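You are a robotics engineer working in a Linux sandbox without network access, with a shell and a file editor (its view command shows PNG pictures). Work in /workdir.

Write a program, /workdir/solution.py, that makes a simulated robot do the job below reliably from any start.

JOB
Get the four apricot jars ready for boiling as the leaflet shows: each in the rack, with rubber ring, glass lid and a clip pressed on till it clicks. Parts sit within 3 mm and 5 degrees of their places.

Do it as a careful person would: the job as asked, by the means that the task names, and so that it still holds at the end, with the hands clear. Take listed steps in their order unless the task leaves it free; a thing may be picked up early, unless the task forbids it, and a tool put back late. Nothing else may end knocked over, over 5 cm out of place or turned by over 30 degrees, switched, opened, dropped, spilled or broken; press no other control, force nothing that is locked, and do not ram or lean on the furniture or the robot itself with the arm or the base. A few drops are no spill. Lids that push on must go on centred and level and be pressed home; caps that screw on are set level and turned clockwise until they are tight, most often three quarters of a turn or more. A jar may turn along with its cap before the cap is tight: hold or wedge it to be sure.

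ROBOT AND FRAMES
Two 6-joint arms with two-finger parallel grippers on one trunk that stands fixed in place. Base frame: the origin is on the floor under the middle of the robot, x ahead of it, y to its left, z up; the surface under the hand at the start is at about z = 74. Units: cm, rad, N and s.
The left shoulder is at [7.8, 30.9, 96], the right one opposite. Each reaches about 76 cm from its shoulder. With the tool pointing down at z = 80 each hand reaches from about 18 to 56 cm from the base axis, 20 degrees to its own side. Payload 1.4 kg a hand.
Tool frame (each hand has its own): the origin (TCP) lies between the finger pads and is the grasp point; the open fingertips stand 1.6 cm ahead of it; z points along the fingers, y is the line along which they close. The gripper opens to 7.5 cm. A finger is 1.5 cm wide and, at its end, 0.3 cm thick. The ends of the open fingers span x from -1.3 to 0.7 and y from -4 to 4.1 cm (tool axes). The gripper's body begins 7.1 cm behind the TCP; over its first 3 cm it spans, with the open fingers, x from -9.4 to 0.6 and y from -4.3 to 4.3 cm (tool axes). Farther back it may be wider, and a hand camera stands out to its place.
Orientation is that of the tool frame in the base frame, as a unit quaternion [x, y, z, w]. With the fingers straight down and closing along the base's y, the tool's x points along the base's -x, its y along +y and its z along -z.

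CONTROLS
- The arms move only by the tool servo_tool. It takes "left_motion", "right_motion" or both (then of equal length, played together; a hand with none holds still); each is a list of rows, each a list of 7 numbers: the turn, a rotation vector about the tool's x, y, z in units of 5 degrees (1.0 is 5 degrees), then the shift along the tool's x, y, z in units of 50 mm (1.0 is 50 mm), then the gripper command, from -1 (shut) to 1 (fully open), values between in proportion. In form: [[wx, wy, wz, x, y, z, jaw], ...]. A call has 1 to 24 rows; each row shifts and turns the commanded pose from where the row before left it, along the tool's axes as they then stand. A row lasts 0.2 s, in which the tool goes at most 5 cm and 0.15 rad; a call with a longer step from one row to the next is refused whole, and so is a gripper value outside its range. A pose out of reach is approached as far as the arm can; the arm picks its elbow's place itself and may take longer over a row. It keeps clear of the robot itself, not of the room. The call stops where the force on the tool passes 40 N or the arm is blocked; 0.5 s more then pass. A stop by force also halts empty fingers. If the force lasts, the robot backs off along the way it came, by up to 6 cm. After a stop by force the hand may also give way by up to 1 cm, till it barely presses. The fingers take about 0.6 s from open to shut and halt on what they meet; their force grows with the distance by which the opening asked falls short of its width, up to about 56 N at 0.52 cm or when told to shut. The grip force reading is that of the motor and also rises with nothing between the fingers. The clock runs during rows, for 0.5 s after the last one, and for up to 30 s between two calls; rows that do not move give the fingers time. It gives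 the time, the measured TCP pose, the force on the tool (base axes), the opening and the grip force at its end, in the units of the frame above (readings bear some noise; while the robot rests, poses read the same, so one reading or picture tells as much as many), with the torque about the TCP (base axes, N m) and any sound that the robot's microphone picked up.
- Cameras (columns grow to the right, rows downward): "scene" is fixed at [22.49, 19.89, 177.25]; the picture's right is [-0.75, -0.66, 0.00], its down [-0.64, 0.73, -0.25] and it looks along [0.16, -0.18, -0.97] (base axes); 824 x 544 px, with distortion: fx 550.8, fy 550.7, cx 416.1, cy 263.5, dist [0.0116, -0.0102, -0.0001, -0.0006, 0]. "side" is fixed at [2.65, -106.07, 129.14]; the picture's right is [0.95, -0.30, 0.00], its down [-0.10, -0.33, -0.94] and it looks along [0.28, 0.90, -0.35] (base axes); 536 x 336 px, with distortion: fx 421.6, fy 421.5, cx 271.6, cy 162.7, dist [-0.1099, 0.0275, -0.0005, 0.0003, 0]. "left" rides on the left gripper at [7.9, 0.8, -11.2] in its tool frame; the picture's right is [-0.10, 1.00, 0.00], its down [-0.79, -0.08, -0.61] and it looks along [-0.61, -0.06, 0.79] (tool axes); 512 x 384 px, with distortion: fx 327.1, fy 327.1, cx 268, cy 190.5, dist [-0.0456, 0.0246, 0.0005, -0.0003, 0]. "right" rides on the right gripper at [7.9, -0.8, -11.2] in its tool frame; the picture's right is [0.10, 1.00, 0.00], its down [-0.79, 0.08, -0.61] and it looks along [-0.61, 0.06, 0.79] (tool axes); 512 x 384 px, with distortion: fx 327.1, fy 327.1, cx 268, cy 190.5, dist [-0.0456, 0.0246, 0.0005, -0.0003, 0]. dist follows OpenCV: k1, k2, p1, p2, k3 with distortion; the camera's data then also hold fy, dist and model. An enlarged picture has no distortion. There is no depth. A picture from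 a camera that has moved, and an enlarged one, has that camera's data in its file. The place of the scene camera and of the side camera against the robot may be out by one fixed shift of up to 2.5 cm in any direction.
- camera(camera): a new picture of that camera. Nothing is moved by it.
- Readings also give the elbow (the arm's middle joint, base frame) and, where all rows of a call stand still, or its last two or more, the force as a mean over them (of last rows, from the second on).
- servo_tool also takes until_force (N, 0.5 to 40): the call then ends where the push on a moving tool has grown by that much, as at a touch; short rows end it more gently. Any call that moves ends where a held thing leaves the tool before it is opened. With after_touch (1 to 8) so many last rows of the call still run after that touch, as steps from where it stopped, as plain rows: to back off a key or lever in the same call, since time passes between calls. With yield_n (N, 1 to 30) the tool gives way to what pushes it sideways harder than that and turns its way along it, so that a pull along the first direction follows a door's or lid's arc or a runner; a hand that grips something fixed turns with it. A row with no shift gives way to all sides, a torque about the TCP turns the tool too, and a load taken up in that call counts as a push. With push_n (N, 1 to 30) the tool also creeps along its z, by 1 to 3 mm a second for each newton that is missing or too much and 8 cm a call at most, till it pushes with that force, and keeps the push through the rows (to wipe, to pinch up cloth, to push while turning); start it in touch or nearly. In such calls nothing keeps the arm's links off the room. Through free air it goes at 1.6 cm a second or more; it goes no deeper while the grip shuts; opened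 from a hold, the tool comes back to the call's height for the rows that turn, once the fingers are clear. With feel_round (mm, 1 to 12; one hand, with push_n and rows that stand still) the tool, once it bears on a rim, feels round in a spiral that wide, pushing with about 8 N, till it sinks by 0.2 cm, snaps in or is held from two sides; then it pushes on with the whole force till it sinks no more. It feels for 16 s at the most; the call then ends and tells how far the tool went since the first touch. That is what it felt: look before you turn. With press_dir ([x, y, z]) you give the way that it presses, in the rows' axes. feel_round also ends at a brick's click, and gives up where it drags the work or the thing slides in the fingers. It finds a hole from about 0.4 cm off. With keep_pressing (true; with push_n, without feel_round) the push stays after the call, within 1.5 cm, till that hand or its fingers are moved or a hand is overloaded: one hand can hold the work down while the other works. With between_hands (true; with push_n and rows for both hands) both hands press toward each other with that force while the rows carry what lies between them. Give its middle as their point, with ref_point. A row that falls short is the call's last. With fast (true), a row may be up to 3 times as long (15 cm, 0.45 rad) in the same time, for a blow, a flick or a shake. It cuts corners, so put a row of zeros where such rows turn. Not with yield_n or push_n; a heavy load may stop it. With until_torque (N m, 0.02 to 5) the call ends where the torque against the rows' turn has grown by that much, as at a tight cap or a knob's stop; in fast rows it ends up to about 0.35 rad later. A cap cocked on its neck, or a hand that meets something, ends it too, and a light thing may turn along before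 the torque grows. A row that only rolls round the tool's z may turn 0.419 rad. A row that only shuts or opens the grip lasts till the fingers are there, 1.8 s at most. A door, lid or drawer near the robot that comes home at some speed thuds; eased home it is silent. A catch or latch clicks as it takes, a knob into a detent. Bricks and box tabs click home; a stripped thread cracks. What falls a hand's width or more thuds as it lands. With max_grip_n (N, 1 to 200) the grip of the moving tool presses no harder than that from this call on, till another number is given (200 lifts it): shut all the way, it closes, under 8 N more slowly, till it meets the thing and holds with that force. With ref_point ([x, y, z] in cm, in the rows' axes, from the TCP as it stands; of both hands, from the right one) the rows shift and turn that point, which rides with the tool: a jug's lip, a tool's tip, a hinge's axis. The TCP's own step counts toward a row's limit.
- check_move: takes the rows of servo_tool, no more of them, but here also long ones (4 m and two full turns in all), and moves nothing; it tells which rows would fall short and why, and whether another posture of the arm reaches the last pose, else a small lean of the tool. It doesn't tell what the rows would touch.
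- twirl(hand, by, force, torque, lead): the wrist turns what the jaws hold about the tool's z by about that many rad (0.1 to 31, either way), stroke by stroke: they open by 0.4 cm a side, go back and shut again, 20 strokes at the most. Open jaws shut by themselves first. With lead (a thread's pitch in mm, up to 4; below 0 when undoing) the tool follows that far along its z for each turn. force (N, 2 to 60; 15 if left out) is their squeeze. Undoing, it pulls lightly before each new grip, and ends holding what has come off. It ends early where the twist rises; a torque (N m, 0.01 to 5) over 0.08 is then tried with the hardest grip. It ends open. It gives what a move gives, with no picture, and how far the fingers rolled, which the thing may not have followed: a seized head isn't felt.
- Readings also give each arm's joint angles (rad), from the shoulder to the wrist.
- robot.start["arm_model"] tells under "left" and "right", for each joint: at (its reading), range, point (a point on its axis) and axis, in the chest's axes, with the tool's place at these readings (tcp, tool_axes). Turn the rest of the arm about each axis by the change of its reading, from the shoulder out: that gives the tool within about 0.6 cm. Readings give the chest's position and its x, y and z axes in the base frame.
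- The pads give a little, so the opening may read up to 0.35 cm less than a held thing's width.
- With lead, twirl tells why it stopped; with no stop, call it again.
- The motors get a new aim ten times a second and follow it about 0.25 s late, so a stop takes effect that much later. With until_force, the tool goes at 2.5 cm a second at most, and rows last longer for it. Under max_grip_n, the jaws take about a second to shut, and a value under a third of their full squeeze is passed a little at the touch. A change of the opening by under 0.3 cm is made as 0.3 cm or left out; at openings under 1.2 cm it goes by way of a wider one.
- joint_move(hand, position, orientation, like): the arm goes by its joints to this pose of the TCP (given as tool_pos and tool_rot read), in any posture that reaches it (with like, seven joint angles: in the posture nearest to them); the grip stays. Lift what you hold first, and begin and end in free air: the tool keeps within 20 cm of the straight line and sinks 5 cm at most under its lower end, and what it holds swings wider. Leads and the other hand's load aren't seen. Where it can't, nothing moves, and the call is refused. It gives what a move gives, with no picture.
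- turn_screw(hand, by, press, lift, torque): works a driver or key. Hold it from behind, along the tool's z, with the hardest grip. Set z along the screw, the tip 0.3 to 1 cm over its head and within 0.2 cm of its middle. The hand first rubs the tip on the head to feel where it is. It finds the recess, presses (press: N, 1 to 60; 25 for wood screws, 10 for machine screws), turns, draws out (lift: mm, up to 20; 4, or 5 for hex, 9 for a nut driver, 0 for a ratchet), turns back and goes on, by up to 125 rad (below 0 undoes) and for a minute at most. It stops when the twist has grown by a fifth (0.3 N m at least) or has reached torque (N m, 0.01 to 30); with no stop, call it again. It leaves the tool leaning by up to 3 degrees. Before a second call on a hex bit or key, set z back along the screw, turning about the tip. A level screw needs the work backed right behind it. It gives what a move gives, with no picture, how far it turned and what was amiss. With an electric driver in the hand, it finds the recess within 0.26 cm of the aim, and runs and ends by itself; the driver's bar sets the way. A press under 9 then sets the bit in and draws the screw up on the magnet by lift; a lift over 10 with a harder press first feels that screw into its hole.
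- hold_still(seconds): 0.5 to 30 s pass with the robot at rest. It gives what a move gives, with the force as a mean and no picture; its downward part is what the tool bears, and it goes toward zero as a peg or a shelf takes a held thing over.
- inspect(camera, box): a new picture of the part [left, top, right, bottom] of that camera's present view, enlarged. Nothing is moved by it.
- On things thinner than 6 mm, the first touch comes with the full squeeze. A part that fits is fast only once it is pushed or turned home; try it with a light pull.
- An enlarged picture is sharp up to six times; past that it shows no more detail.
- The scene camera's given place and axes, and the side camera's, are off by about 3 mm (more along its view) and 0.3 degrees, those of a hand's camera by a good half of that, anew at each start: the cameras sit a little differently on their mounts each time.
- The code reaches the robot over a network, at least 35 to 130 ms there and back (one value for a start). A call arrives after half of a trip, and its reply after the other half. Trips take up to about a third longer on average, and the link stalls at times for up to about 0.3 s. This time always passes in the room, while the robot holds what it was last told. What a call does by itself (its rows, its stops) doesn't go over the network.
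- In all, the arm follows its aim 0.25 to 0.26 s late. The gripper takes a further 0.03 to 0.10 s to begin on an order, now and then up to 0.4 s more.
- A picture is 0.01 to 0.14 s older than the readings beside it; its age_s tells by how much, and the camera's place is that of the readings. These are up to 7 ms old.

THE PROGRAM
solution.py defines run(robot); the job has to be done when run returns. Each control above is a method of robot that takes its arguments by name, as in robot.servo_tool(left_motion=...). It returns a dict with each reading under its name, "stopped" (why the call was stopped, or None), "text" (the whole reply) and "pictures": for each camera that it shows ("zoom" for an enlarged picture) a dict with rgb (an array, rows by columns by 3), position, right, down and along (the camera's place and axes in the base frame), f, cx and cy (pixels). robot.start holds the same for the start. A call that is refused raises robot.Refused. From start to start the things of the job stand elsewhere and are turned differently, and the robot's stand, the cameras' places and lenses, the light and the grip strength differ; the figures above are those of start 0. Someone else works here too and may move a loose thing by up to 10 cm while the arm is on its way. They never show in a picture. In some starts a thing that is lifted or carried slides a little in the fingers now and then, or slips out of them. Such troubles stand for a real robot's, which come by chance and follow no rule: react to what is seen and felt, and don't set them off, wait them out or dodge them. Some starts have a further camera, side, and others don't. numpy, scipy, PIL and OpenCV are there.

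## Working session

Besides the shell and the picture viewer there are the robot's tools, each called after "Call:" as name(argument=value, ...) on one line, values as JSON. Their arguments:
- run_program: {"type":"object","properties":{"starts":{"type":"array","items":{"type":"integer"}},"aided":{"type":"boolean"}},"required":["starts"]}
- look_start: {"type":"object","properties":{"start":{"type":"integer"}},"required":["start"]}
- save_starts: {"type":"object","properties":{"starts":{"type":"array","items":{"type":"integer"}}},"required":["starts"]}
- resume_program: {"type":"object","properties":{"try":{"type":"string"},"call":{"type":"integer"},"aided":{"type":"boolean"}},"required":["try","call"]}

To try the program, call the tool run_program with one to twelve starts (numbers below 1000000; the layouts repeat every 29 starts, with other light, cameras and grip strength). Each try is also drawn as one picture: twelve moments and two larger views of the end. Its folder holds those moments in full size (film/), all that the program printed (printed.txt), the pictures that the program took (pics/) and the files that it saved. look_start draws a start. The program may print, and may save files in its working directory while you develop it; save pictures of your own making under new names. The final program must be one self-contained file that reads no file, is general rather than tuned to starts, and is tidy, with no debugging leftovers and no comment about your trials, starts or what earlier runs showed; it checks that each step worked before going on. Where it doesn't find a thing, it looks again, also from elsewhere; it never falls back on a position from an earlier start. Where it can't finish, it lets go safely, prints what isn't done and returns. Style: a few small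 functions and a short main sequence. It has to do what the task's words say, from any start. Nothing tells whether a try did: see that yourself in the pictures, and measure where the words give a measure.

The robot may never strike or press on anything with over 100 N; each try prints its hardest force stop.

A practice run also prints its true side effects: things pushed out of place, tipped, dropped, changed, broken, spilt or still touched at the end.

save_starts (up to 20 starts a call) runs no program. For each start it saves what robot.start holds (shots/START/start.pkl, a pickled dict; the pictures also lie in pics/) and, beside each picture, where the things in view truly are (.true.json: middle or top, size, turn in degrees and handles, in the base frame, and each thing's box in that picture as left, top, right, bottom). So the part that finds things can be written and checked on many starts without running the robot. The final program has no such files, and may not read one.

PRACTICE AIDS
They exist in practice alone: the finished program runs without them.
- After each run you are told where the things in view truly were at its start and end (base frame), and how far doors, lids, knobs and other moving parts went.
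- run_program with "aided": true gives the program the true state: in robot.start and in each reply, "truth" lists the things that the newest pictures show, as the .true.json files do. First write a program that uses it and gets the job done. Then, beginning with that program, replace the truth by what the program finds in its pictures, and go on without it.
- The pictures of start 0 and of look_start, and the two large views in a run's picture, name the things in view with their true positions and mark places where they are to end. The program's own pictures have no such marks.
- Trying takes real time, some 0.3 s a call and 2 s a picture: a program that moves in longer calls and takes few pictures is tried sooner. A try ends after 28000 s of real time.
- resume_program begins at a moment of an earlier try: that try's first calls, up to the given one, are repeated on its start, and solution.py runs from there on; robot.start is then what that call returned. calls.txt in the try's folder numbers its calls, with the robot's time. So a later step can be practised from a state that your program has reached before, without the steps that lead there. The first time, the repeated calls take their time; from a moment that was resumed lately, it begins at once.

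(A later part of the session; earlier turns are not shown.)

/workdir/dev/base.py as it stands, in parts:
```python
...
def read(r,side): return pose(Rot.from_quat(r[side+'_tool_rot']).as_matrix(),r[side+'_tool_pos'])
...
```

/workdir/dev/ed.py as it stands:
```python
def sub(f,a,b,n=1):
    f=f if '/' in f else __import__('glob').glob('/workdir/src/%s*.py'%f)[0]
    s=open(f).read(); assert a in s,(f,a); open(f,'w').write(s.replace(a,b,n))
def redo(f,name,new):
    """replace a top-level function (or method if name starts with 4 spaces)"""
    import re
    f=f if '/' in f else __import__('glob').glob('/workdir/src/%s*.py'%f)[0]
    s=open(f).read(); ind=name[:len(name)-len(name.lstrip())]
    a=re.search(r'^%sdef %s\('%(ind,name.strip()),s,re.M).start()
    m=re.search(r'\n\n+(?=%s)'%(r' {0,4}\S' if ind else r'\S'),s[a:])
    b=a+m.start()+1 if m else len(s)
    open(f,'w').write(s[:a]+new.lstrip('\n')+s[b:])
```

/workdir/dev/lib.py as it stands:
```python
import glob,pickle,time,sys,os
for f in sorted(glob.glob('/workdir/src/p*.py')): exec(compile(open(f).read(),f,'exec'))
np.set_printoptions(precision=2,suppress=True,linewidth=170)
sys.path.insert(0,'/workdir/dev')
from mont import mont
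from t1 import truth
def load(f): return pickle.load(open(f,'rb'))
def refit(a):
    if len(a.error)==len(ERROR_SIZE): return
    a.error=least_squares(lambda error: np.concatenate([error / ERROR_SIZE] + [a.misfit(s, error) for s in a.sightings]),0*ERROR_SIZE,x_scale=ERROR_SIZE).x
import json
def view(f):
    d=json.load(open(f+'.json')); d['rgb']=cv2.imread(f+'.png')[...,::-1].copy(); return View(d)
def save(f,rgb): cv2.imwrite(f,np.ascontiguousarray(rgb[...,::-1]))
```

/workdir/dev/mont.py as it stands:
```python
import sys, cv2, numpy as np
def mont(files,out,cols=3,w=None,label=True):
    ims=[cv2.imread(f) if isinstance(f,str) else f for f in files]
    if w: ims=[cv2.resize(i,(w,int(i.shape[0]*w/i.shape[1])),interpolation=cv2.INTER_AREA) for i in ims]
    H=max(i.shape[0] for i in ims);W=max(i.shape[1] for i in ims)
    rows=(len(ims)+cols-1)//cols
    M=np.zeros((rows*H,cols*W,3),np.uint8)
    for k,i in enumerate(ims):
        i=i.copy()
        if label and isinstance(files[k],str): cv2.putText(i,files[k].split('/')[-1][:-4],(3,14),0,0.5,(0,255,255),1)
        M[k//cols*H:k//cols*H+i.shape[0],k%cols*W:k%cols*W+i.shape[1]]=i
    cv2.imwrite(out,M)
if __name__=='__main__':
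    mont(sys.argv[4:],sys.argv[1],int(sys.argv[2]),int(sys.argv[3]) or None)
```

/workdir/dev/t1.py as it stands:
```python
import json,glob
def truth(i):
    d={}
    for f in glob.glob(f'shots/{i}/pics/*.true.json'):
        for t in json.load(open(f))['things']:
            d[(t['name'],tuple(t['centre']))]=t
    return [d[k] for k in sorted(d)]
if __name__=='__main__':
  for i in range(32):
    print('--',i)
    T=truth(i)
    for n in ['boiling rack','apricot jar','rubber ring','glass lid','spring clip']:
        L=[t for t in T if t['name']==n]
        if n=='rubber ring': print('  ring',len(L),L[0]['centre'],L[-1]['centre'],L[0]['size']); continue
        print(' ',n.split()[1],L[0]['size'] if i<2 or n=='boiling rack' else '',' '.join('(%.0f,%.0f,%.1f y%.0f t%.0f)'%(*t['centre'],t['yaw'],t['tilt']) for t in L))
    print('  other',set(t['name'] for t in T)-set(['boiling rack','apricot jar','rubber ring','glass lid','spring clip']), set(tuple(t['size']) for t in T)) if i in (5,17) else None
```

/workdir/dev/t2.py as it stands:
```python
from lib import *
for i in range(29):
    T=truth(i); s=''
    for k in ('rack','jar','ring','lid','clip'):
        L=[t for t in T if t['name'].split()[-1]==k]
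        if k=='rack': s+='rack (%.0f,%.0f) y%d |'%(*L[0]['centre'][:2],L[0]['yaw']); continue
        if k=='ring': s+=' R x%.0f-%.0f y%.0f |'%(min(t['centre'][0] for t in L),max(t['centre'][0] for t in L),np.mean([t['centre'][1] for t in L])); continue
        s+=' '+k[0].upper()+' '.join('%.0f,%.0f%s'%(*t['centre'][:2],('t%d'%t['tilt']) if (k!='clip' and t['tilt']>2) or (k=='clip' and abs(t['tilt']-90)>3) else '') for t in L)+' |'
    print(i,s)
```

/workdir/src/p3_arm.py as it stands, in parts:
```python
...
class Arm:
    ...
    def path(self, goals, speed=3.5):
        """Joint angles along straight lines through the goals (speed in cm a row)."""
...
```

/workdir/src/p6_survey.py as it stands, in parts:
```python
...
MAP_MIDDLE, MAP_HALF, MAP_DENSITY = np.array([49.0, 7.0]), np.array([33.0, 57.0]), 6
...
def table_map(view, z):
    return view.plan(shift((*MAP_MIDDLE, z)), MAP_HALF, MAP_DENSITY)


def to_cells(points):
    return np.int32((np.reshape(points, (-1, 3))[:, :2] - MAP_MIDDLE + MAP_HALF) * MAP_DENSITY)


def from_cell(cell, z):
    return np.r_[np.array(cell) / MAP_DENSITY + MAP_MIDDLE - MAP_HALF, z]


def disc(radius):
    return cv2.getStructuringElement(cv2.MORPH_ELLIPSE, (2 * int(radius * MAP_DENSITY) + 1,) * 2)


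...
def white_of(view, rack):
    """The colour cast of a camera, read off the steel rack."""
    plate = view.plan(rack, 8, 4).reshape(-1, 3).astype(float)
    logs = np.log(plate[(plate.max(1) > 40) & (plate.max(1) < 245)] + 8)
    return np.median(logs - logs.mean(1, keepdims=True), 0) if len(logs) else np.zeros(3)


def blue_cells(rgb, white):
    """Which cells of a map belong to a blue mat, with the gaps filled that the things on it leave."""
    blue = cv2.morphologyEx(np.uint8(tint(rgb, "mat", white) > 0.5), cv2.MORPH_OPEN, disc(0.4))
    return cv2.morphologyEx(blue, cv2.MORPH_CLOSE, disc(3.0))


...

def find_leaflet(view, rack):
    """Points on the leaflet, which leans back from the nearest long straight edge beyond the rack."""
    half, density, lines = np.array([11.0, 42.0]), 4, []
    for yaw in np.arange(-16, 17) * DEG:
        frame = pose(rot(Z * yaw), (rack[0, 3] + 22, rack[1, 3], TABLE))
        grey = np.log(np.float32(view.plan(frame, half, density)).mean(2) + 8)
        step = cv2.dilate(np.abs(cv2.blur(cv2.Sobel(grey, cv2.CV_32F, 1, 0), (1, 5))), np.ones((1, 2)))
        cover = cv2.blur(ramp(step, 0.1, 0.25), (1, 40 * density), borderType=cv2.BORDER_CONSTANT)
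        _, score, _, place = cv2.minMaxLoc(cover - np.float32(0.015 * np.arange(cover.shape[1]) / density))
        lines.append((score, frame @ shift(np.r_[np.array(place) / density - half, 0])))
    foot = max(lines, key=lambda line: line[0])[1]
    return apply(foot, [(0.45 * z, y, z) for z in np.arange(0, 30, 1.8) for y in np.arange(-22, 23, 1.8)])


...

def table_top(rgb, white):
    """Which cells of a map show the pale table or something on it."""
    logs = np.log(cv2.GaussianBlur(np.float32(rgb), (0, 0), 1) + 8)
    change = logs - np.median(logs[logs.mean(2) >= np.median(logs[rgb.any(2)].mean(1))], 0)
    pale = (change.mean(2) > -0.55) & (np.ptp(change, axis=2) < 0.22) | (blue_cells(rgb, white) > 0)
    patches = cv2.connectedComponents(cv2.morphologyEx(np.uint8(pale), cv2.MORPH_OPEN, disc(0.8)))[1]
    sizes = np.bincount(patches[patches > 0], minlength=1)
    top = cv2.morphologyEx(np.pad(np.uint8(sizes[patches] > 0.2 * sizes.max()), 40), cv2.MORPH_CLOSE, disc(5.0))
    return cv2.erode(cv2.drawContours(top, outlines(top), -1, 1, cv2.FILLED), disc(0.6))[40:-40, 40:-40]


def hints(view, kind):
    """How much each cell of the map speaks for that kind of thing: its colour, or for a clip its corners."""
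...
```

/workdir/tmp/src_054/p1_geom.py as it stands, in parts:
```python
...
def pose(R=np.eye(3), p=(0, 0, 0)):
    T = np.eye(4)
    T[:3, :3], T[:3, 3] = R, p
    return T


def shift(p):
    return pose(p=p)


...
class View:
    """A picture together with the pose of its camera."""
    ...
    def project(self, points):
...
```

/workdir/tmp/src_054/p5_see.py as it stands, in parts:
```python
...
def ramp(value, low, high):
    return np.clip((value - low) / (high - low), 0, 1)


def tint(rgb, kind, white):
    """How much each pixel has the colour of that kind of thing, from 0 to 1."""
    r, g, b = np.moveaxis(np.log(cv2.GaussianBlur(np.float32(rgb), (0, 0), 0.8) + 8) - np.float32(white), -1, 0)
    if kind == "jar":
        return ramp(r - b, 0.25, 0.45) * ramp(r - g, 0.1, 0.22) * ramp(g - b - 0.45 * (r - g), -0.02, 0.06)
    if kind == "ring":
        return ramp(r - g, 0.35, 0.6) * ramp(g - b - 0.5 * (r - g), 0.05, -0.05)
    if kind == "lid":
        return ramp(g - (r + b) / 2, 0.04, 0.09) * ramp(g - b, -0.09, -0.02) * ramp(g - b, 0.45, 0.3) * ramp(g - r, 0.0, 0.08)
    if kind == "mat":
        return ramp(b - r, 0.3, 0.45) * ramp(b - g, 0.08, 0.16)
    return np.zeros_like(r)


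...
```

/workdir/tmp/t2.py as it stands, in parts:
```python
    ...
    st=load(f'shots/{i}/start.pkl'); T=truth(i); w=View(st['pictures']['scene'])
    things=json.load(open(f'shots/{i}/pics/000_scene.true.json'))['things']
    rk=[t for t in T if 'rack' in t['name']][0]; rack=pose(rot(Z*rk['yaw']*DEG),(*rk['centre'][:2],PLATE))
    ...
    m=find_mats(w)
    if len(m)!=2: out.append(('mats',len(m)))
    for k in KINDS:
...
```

```bash
cd /workdir; sed -i "s/things=json.load(open(f'shots\/{i}\/pics\/000_scene.true.json'))\['things'\]/things=[t for t in json.load(open(f'shots\/{i}\/pics\/000_scene.true.json'))['things'] if 'box' in t]/" tmp/t2.py; cat >> tmp/t2.py <<'E'
E
dev/py tmp/t2.py 2>&1 | sed 's/np.float64//g; s/\.0\b//g' | cut -c1-260
```

```text
200 26 [('jar', [44, 39], 1, 0.06)]
201 27 [('rack', (7.3)), ('jar', [24, 34], 0, 0), ('jar', [32, 34], 0, 0), ('jar', [39, 34], 0, 0), ('jar', [47, 34], 0, 0), ('ring', [24, 44], 0, 0), ('ring', [32, 44], 0, 0), ('ring', [39, 44], 0, 0), ('ring', [47, 44], 0, 0)]
202 28 [('jar', [35, 30], 1, 0.09)]
203 0 [('rack', (3.1))]
204 1 [('jar', [28, 39], 0, 0.16)]
208 5 [('jar', [42, 29], 1, 0.16)]
217 14 [('rack', (4.5))]
219 16 [('rack', None)]
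222 19 [('rack', (3.6))]
226 23 [('rack', None)]
230 27 [('jar', [24, 34], 0, 0), ('jar', [32, 34], 0, 0), ('jar', [39, 34], 0, 0), ('jar', [47, 34], 0, 0.05), ('ring', [24, 44], 0, 0), ('ring', [32, 44], 0, 0), ('ring', [39, 44], 0, 0), ('ring', [47, 44], 0, 0.02)]
231 28 [('jar', [27, 30], 0, 0), ('jar', [35, 30], 0, 0), ('jar', [43, 29], 0, 0), ('ring', [28, 40], 0, 0), ('ring', [36, 40], 0, 0), ('ring', [43, 39], 0, 0), ('ring', [51, 38], 0, 0)]
233 1 [('rack', (5.5))]
238 6 [('jar', [35, 35], 1, 0.08), ('jar', [43, 35], 1, 0.05)]
239 7 [('ring', [49, 48], 0, 0), ('ring', [57, 48], 0, 0)]
246 14 [('jar', [36, 40], 1, 0.02), ('jar', [43, 39], 1, 0.04), ('ring', [29, 50], 0, 0)]
251 19 [('mats', 1)]
252 20 [('rack', (3.4))]
255 23 [('rack', (5.6)), ('lid', [24, 1], 0, 0), ('clip', [19, -7], 0, 0)]
259 27 [('rack', (7.6)), ('jar', [24, 34], 0, 0), ('jar', [32, 34], 0, 0), ('jar', [39, 34], 0, 0), ('jar', [47, 34], 0, 0.01), ('ring', [24, 44], 0, 0), ('ring', [32, 44], 0, 0), ('ring', [39, 44], 0, 0), ('ring', [47, 44], 0, 0), ('clip', [32, -20], 0, 0.02)
```

```bash
cd /workdir; dev/py dev/mont.py tmp/m.jpg 4 420 $(for i in 201 230 231 259 239 246 251 255 219 226 238 200; do cp shots/$i/pics/000_scene.png tmp/s$i.png; echo tmp/s$i.png; done)
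```

```text
(no output)
```

View /workdir/tmp/m.jpg

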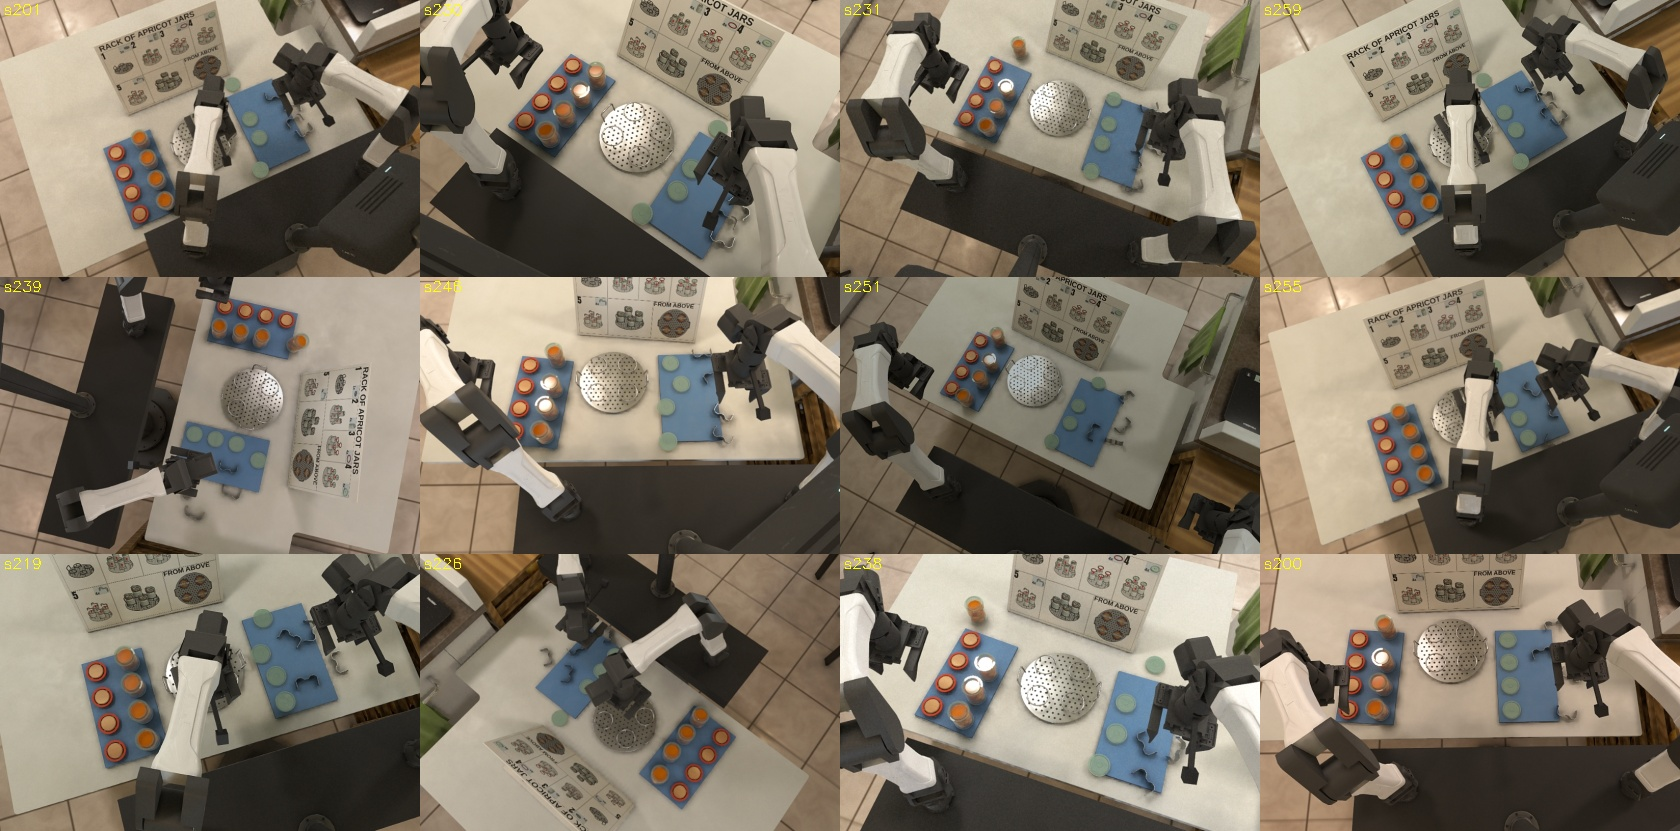

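```bash
cd /workdir; cat > tmp/t3.py <<'E'
from lib import *
def get(i):
    st=load(f'shots/{i}/start.pkl'); T=truth(i); w=View(st['pictures']['scene'])
    things=[t for t in json.load(open(f'shots/{i}/pics/000_scene.true.json'))['things'] if 'box' in t]
    rk=[t for t in T if 'rack' in t['name']][0]; rack=pose(rot(Z*rk['yaw']*DEG),(*rk['centre'][:2],PLATE))
    jr=[t for t in things if t['name'].split()[-1] in ('ring','lid')]
    f=least_squares(lambda x:(View(w.picture,shift(x)@w.given).project(np.array([t['centre'] for t in jr]))-np.array([np.reshape(t['box'],(2,2)).mean(0) for t in jr])).ravel(),np.zeros(3),loss='soft_l1')
    w.T=shift(f.x)@w.given; w.white=white_of(w,rack); return w,rack,things
if __name__=='__main__':
  ims=[]
  for i in (201,230,231,251,239):
    w,rack,things=get(i); rgb=table_map(w,MAT)
    ims.append(np.hstack([rgb,np.uint8(np.dstack([tint(rgb,'mat',w.white),blue_cells(rgb,w.white)*0.6,table_top(rgb,w.white)*0.6])*255)]))
  save('tmp/m.jpg',cv2.resize(np.hstack(ims),None,fx=0.46,fy=0.46,interpolation=cv2.INTER_AREA))
E
dev/py tmp/t3.py
```

```text
(no output)
```

View /workdir/tmp/m.jpg

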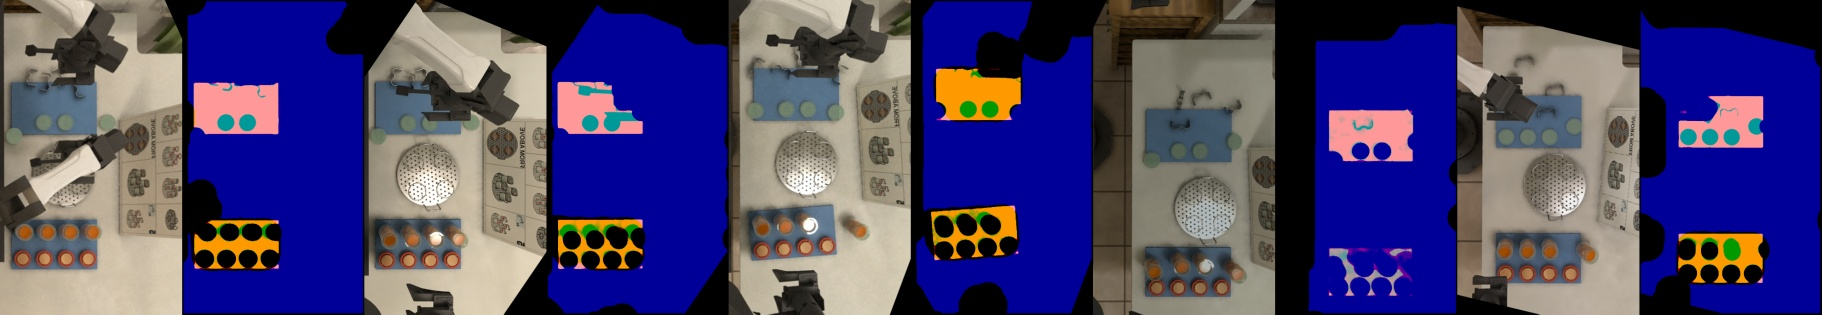

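```bash
cd /workdir; cat > tmp/t4.py <<'E'
import sys; sys.path.insert(0,'/workdir/tmp')
from t3 import *
rows=[]
for i in list(range(0,29))+list(range(200,260)):
    w,rack,things=get(i); rgb=table_map(w,MAT); L=np.log(cv2.GaussianBlur(np.float32(rgb),(0,0),0.8)+8)-w.white
    rings=np.array([t['centre'] for t in truth(i) if 'ring' in t['name'].split()[-1:]]); rings=rings[np.argsort(rings[:,0])]
    c=to_cells((rings[1:]+rings[:-1])/2); m=L[c[:,1],c[:,0]]; m=m[np.argmax(m[:,2]-m[:,0])]
    b=L.mean(2); tb=np.median(L[b>=np.median(b[rgb.any(2)])],0)
    rows.append((i,m[2]-m[0],m[2]-m[1],tb[2]-tb[0],tb[2]-tb[1],tb[1]-(tb[0]+tb[2])/2))
rows=np.array(rows); print(np.percentile(rows[:,1:],[0,3,10,50,90,97,100],axis=0)); print(rows[np.argsort(rows[:,1])[:8]])
E
dev/py tmp/t4.py
```

```text
[[ 0.26  0.21 -0.13 -0.08 -0.02]
 [ 0.41  0.23 -0.04 -0.03 -0.02]
 [ 0.44  0.25 -0.02 -0.02 -0.02]
 [ 0.51  0.29  0.02  0.02 -0.01]
 [ 0.56  0.32  0.05  0.04  0.01]
 [ 0.58  0.34  0.06  0.05  0.01]
 [ 0.62  0.35  0.06  0.05  0.02]]
[[221.     0.26   0.22  -0.02  -0.02   0.01]
 [251.     0.39   0.21  -0.13  -0.08   0.02]
 [208.     0.4    0.26   0.01   0.01  -0.  ]
 [ 24.     0.41   0.23  -0.01  -0.01   0.01]
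 [ 14.     0.41   0.24  -0.    -0.01   0.  ]
 [ 23.     0.43   0.22  -0.02  -0.02   0.01]
 [201.     0.43   0.23  -0.03  -0.02   0.01]
 [  6.     0.44   0.24  -0.01  -0.01   0.01]]
```

```bash
cd /workdir; cat > tmp/e.py <<'E'
from ed import *
s=open('/workdir/src/p6_survey.py').read()
a=s.index('def blue_cells'); b=s.index('def find_leaflet')
s=s[:a]+'''def blue_patches(rgb, white):
    """Convex outlines of the large blue patches in a map."""
    blue = cv2.morphologyEx(np.uint8(tint(rgb, "mat", white) > 0.5), cv2.MORPH_OPEN, disc(0.4))
    patches = cv2.findContours(cv2.morphologyEx(blue, cv2.MORPH_CLOSE, disc(3.0)), cv2.RETR_EXTERNAL, cv2.CHAIN_APPROX_SIMPLE)[0]
    return [hull for hull in map(cv2.convexHull, patches) if cv2.contourArea(hull) > 150 * MAP_DENSITY ** 2]


def find_mats(view):
    """Frames and half sizes of the blue mats."""
    return [(pose(rot(Z * angle * DEG), from_cell(middle, MAT)), np.array(size) / MAP_DENSITY / 2)
            for middle, size, angle in map(cv2.minAreaRect, blue_patches(table_map(view, MAT), view.white))]


'''+s[b:]
open('/workdir/src/p6_survey.py','w').write(s)
redo('p6','table_top','''def table_top(rgb, white):
    """Which cells of a map show the pale table, a mat, or something on them."""
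    logs = np.log(cv2.GaussianBlur(np.float32(rgb), (0, 0), 1) + 8)
    change = logs - np.median(logs[logs.mean(2) >= np.median(logs[rgb.any(2)].mean(1))], 0)
    pale = np.uint8((change.mean(2) > -0.55) & (np.ptp(change, axis=2) < 0.22))
    patches = cv2.connectedComponents(cv2.morphologyEx(pale, cv2.MORPH_OPEN, disc(0.8)))[1]
    sizes = np.bincount(patches[patches > 0], minlength=1)
    top = np.uint8(sizes[patches] > 0.2 * sizes.max())
    for mat in blue_patches(rgb, white):
        cv2.fillConvexPoly(top, mat, 1)
    return cv2.erode(cv2.morphologyEx(np.pad(top, 40), cv2.MORPH_CLOSE, disc(5.0)), disc(0.6))[40:-40, 40:-40]
''')
sub('p5','ramp(b - r, 0.3, 0.45) * ramp(b - g, 0.08, 0.16)','ramp(b - r, 0.2, 0.32) * ramp(b - g, 0.08, 0.16)')
E
dev/py tmp/e.py; sed -i "s/if len(m)!=2: out.append(('mats',len(m)))/if len(m)!=2 or max(max(h) for _,h in m)>17 or max(min(h) for _,h in m)>10.6: out.append(('mats',[h.round(1).tolist() for _,h in m]))/; s/range(200,260)/list(range(29))+list(range(200,260))/; s/^    if r is None or norm.*$//" tmp/t2.py; dev/py tmp/t2.py 2>&1 | sed 's/np.float64//g; s/\.0\b//g' | cut -c1-260
```

```text
1 1 [('jar', [28, 39], 0, 0.21)]
3 3 [('mats', [[32.9, 15.7], [9, 15.4], [9.7, 15.4]])]
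7 7 [('jar', [49, 39], 1, 0.09)]
18 18 [('lid', [25, -6], 0, 0.57)]
19 19 [('jar', [66, 46], 1, 0.07)]
22 22 [('jar', [37, 34], 1, 0.15), ('jar', [44, 34], 1, 0.15)]
27 27 [('jar', [39, 34], 1, 0.14)]
200 26 [('jar', [44, 39], 1, 0.06)]
202 28 [('jar', [35, 30], 1, 0.09)]
204 1 [('jar', [28, 39], 0, 0.19)]
205 2 [('mats', [[10.5, 9.5], [9, 15.5], [15.5, 10.2], [12.8, 14.2]])]
208 5 [('jar', [42, 29], 1, 0.16)]
211 8 [('mats', [[11.1, 22.1], [9, 15.5], [15.5, 10.4]])]
215 12 [('mats', [[7.6, 12.2], [8.9, 15.4], [9.9, 15.5]])]
227 24 [('mats', [[17.5, 17.1], [9.6, 15.6], [14.2, 19.5]])]
230 27 [('jar', [39, 34], 1, 0.16)]
231 28 [('jar', [43, 29], 1, 0.07)]
238 6 [('jar', [35, 35], 1, 0.08), ('jar', [43, 35], 1, 0.05)]
246 14 [('jar', [36, 40], 1, 0.02), ('jar', [43, 39], 1, 0.04), ('ring', [29, 50], 0, 0.43)]
255 23 [('clip', [19, -7], 0, 0.01)]
259 27 [('clip', [32, -20], 0, 0.02)]
```

```bash
cd /workdir; cat > tmp/t5.py <<'E'
import sys; sys.path.insert(0,'/workdir/tmp')
from t3 import *
ims=[]
for i in (3,205,211,227,221,251):
    w,rack,things=get(i); rgb=table_map(w,MAT); L=np.log(cv2.GaussianBlur(np.float32(rgb),(0,0),0.8)+8)-w.white
    d=np.clip((L[...,2]-L[...,0]+0.1)/0.8,0,1)
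    ims.append(np.hstack([rgb,cv2.applyColorMap(np.uint8(d*255),cv2.COLORMAP_JET)[...,::-1]])); print(i,w.white)
save('tmp/m.jpg',cv2.resize(np.hstack(ims),None,fx=0.4,fy=0.4,interpolation=cv2.INTER_AREA))
E
dev/py tmp/t5.py
```

```text
3 [ 0.16  0.02 -0.18]
205 [ 0.14  0.02 -0.16]
211 [ 0.13  0.02 -0.15]
227 [ 0.13  0.02 -0.15]
221 [ 0.09  0.02 -0.1 ]
251 [-0.    0.02 -0.02]
```

View /workdir/tmp/m.jpg

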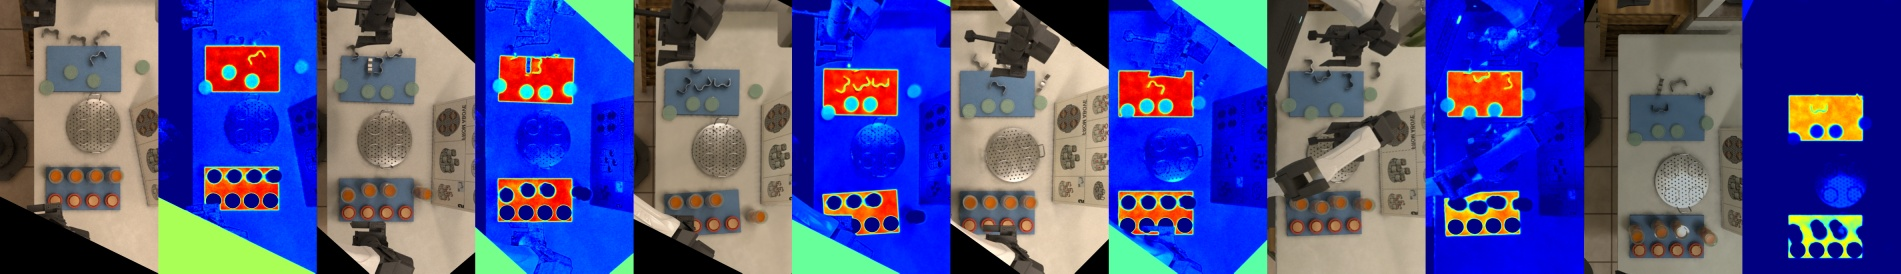

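```bash
cd /workdir; cat > tmp/e.py <<'E'
from ed import *
sub('p6','''    blue = cv2.morphologyEx(np.uint8(tint(rgb, "mat", white) > 0.5), cv2.MORPH_OPEN, disc(0.4))
    patches = cv2.findContours(cv2.morphologyEx(blue, cv2.MORPH_CLOSE, disc(3.0)), cv2.RETR_EXTERNAL, cv2.CHAIN_APPROX_SIMPLE)[0]
''','''    blue = np.uint8((tint(rgb, "mat", white) > 0.5) & (np.ptp(rgb, axis=2) > 6))
    for step, radius in ((cv2.MORPH_OPEN, 0.4), (cv2.MORPH_CLOSE, 3.0)):
        blue = cv2.morphologyEx(blue, step, disc(radius))
    patches = cv2.findContours(blue, cv2.RETR_EXTERNAL, cv2.CHAIN_APPROX_SIMPLE)[0]
''')
E
dev/py tmp/e.py; dev/py tmp/t2.py 2>&1 | sed 's/np.float64//g; s/\.0\b//g' | cut -c1-260 | grep -v "^[0-9]* [0-9]* \[('jar', \[[0-9, ]*\], 1"; cat src/p*.py > tmp/all.py; awk 'length>120' tmp/all.py | wc -l; awk 'length>130' tmp/all.py | wc -l;  dev/py -m pyflakes tmp/all.py 2>&1 | head -3; for n in $(grep -oE "^(def |class )?[A-Za-z_, ]+( =|\()" tmp/all.py | sed 's/^def //; s/^class //; s/ =$//; s/($//; s/,/ /g'); do c=$(grep -cw -- "$n" tmp/all.py); [ $c -lt 2 ] && echo unused $n; done
```

```text
1 1 [('jar', [28, 39], 0, 0.21)]
18 18 [('lid', [25, -6], 0, 0.57)]
204 1 [('jar', [28, 39], 0, 0.16)]
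255 23 [('clip', [19, -7], 0, 0.01)]
259 27 [('clip', [32, -20], 0, 0.02)]
45
14
python3.13: No module named pyflakes
unused PEG
unused except
```

```bash
cd /workdir; ls -d runs/0[3-5]*_start* | wc -l; for f in $(grep -l "left the tool" runs/0[3-5]*_start*/log.txt); do echo "== $f"; grep -v " f " $f | awk '/PLAN/{p=$0} /left the tool/{print substr(p,1,90); print "   ",$1,$5,$6; w=1} w&&/PLAN/&&!/left the tool/{print "   -> " substr($0,1,70); w=0}'; done | head -70
```

```text
74
== runs/039_start9/log.txt
  96 PLAN jar 2 left [45.9 28.6 79.3] tilt 1 yaw 2 lean 26 r9.6 to [60.4 15.5 74.9] yaw -1
    108 row 5
   ->  127 PLAN jar 2 left [53.7 28.6 79.4] tilt 1 yaw 5 lean 26 r9.8 to [60
== runs/043_start9/log.txt
 389 PLAN lid 2 left [33.4 -7.6 75.5] tilt 14 yaw -88 lean 35 r9.3 to [60.4 15.5 83.3] yaw
    407 row 4
   ->  423 PLAN lid 2 left [33.9 -7.8 75.5] tilt 15 yaw -76 lean 37 r9.5 to 
== runs/054_start44/log.txt
 223 PLAN jar 1 left [33.9 10.1 79.1] tilt 0 yaw -31 lean 20 r10.2 to [45.7  9.5 74.9] yaw
    232 row 4
   ->  256 PLAN jar 1 left [34.9 10.  79. ] tilt 0 yaw -27 lean 9 r10.2 to [
== runs/054_start97/log.txt
 293 PLAN jar 1 left [55.7 24.3 79.9] tilt 1 yaw -1 lean 27 r9.6 to [54.1 -1.  74.9] yaw -
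    307 row 4
   ->  332 PLAN jar 1 left [56.  24.2 79.8] tilt 1 yaw -1 lean 27 r9.7 to [5
 608 PLAN lid 1 right [ 56.2 -14.   75.5] tilt 1 yaw 28 lean 27 r9.5 to [54.1 -1.  83.3] y
    627 row 4
   ->  644 PLAN lid 1 right [ 55.8 -13.9  75.5] tilt 1 yaw 29 lean 27 r9.5 t
== runs/055_start114/log.txt
 564 PLAN jar 1 left [32.2 34.  79.9] tilt 0 yaw 42 lean 20 r10.9 to [34.4  9.  74.9] yaw 
    578 row 7
   ->  659 PLAN jar 1 left [31.9 35.  79.9] tilt 0 yaw -36 lean 14 r11.2 to 
 916 PLAN lid 0 left [32.4 -5.2 75.5] tilt 1 yaw -41 lean 20 r9.7 to [44.3  8.2 83.3] yaw 
    935 row 4
   ->  954 PLAN lid 0 left [32.6 -5.5 75.5] tilt 2 yaw -43 lean 20 r9.7 to [
 987 PLAN lid 2 left [40.2 -5.2 75.5] tilt 1 yaw 4 lean 20 r9.5 to [45.1 18.2 83.3] yaw -1
    999 row 4
   -> 1017 PLAN lid 2 left [39.8 -5.  75.5] tilt 1 yaw 0 lean 14 r9.6 to [45
```

```bash
cd /workdir; awk 'length>120 {print FILENAME":"FNR": "$0}' src/p*.py | sed 's/^src\///; s/_[a-z]*.py//'
```

```text
p1:71:     return np.linalg.lstsq(np.array([now - errors(nudge) for nudge in np.eye(count) * 1e-4]).T / 1e-4, now, rcond=None)[0]
p2:63:     knots = knots + max(HOLES, key=lambda o: (norm(knots + o, axis=1) < PATTERN_RADIUS).sum() - trust * norm(o - offset))
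p2:106:             fit = least_squares(lambda x: (view.project(apply(pose(rot(Z * x[3]), x[:3]), match[0])) - match[1]).ravel(),
p3:83:         self.u = (np.delete(reply[self.side + "_joint angles"], 2) - np.eye(6)[4] * np.pi / 2) * [sign, 1, 1, 1, sign, sign]
p3:87:         """Weigh the pose's reading, which bears noise, against the expected joint angles, unless the two are far apart."""
p3:99:         return self.shoulder(error) @ forward(u + error[:6] + bending(u, slack), 0) @ pose(rot(error[12:15]), error[15:])
p3:120:         """Refit the arm's errors to one more sighting of its camera's true pose; False if that is far off the others."""
p3:125:         self.error = least_squares(lambda error: np.concatenate([error / ERROR_SIZE] + [self.misfit(s, error) for s in self.sightings]),
p3:134:         return View(self.robot.inspect(camera=self.side, box=self.wide.box(points))["pictures"]["zoom"], self.wide.T, self.white)
p3:151:         length = max(norm(B[:3, 3] - A[:3, 3]), 36 * np.hypot(spin, norm(rotvec(inv(A) @ level))), 25 * np.abs(goal - start).max())
p3:295:                                                 orientation=Rotation.from_matrix(self.command[:3, :3]).as_quat().tolist()))
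p4:23: CLIP = np.array([(0.61, 0, 0), (1.42, 0, 0.75), (2.44, 0, 0.75), (LEG, 0, 0.16), (LEG, 0, -1.8), (3.01, 0, -2.11), (3.29, 0, -2.47)])
p4:25: FINGER = np.array([(0.65, 0.9, -1.59), (0.65, 0.75, -1.19), (0.65, 0.25, 1.52), (0.65, -0.03, 1.4), (-0.48, 0, 1.54), (-2.11, 0.03, -0.28)])
p4:29:     "jar": np.concatenate([circle(RIM, z, 20) for z in np.linspace(0, 7.5, 7)] + [circle(r, JAR_TOP, 16) for r in (1.2, 2.3)]),
p4:40: TRUNK = np.concatenate([TRUNK] + [circle(6.0, z, 16) + (7.8, y, 0) for y in (-30.9, 30.9) for z in np.arange(89, 105, 2.5)])
p4:46: HAND_SHAPE = np.concatenate([np.mgrid[tuple(slice(a, b, 1j * (int((b - a) / 2.5) + 2)) for a, b in box.T)].reshape(3, -1).T * [1, side, 1]
p4:94:     lowest = T[2, 3] + np.minimum(BODY_BOXES[:, 0] * up, BODY_BOXES[:, 1] * up)[:, [0, 2]].sum(1) - BODY_BOXES[:, 1, 1] * abs(up[1])
p5:39:         return ramp(g - (r + b) / 2, 0.04, 0.09) * ramp(g - b, -0.09, -0.02) * ramp(g - b, 0.45, 0.3) * ramp(g - r, 0.0, 0.08)
p5:53:     crest = np.maximum(strength - cv2.GaussianBlur(cv2.erode(strength, np.ones((7, 7))), (0, 0), 2) - 0.5 * np.sqrt(floor), 0)
p5:89:         lines = [arc(eye, radius, z, 1, face, np.logical_xor) for z, face in ((low, -1), (high, 1))] + flanks(eye, radius, low, high)
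p5:104:         both[..., :2] = (both[..., :2] - 0.7 * cv2.blur(both[..., :2], (int(3 * blur + 6) * 2 + 1,) * 2)) * (1 + blur / 4)
p5:169:         cells = np.clip(np.round((view.project(apply(T, points)) - view.project(centre)) / step).astype(int), -size, size) + size
p5:174:         found.append((score, shift(view.at_height(view.project(middle) + (np.array(place) - free) * step, middle[2])[0] - middle) @ T))
p5:176:     rough = sorted((fit(view, kind, T, spread, blurs=(0.12, 0.07)) for _, T in found[:keep]), key=lambda thing: -thing.score)
p6:185:         return thing.score > LIKELY[thing.kind] + 0.08 * doubts and not any(clash(thing, other) for other in self.things)
p7:30:     return [grip_at(strip @ aim(yaw, 0, Z * 0.3) @ turn(X * roll) @ turn(-Y * lean), (0.05, 0, 1.0), 2.3, 25, (0.05, 1.5))
p7:44:         leans = np.outer([1, -1], [0.6, 0.75, 0.9, 1.05, 1.57, 1.9, 2.2]).ravel() if lying(thing) else np.arange(0.05, 1.4, 0.1)
p7:46:         return [[grip_at(aim(yaw, lean, Z * height), (0, 0, 0), OPEN, 40, (5.1, 6.0)) for yaw in YAWS] for lean in leans]
p7:101:         rating = ease(room, arm, thing.T @ grip.T, grip.opening, obstacles) - 1.5 * abs(np.arcsin(-grip.T[2, 0]) - 0.35) * (thing.kind != "clip")
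p7:104:         return min(rating, ease(room, arm, thing.T @ astride(grip), OPEN, obstacles)) if threaded(room, thing) else rating
p7:135:     hull, taken = cv2.convexHull(np.float32(np.concatenate(corners)[:, :2])), cKDTree(np.concatenate([room.obstacles(thing)] + room.pegs)[:, :2])
p7:154:             sets.append([rot(Z * (ahead + way)) @ rot(X * np.pi / 2) @ rot(Z * yaw) for way in (0, np.pi) for yaw in YAWS])
p7:156:         sets = [[rot(Z * (ahead + yaw * DEG)) @ rot(X * np.pi / 2) @ rot(Z * flip) for yaw in yaws for flip in (0, np.pi)]
p7:193:     stray = [thing for thing in things if room.beneath(thing.middle) or norm((thing.middle - room.rack[:3, 3])[:2]) < 11]
p7:206:     options = [(arm, aim(yaw, lean, middle) @ shift(-FLAT_PAD)) for arm in (room.left, room.right) for yaw in YAWS for lean in LEANS[1:6]]
p7:213:     """The left hand's grip for the clip in the right hand, and its goals: the seat, or else a stand for the right hand."""
p7:215:     stands = ([resting("clip", rot(Z * yaw * DEG), spot) for yaw in (75, 90, 105, 255, 270, 285)] for spot in free_spots(room, clip, (38, -2)))
p7:233:         eases = [ease(room, room.right, T, 1, obstacles), *[ease(room, room.left, U, OPEN, obstacles) for U in (take, hover)],
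p8:7: SEARCH_SPOTS = np.array([(x, y, MAT) for x, y in [(24, 26), (24, -2), (24, -26), (45, -25), (62, -15), (45, 5), (62, 25), (45, 40)]])
p8:87: LYING = {"jar": [np.eye(3), rot(Y * np.pi / 2), rot(X * np.pi / 2)], "ring": [np.eye(3)], "lid": [np.eye(3)], "clip": [rot(X * roll * DEG) for roll in (0, 65, 90, -65, -90, 180)]}
p8:184:     """Come down astride a ring or a lid and close the fingers just to its width, which pushes it to the hand's middle."""
p8:192:     """Nudge a ring or a lid that hangs askew on the jar, so that it drops into place. False if it is no case for that."""
p8:358:         place = apply(seen.T, Z * top) + Z * (SEAT[kind] - SEAT[below.kind] - top) if seen and seen.tilt < 5.5 * DEG else None
p8:366:     """Give the held clip short, straight pushes, each harder than the last, till it is heard to snap on; then let up."""
p8:383:         if arm.stroke(goal, point, speed=0.7) or arm.miss(goal, point)[2] < -short or norm(arm.miss(goal, point)[:2]) > 0.7:
```

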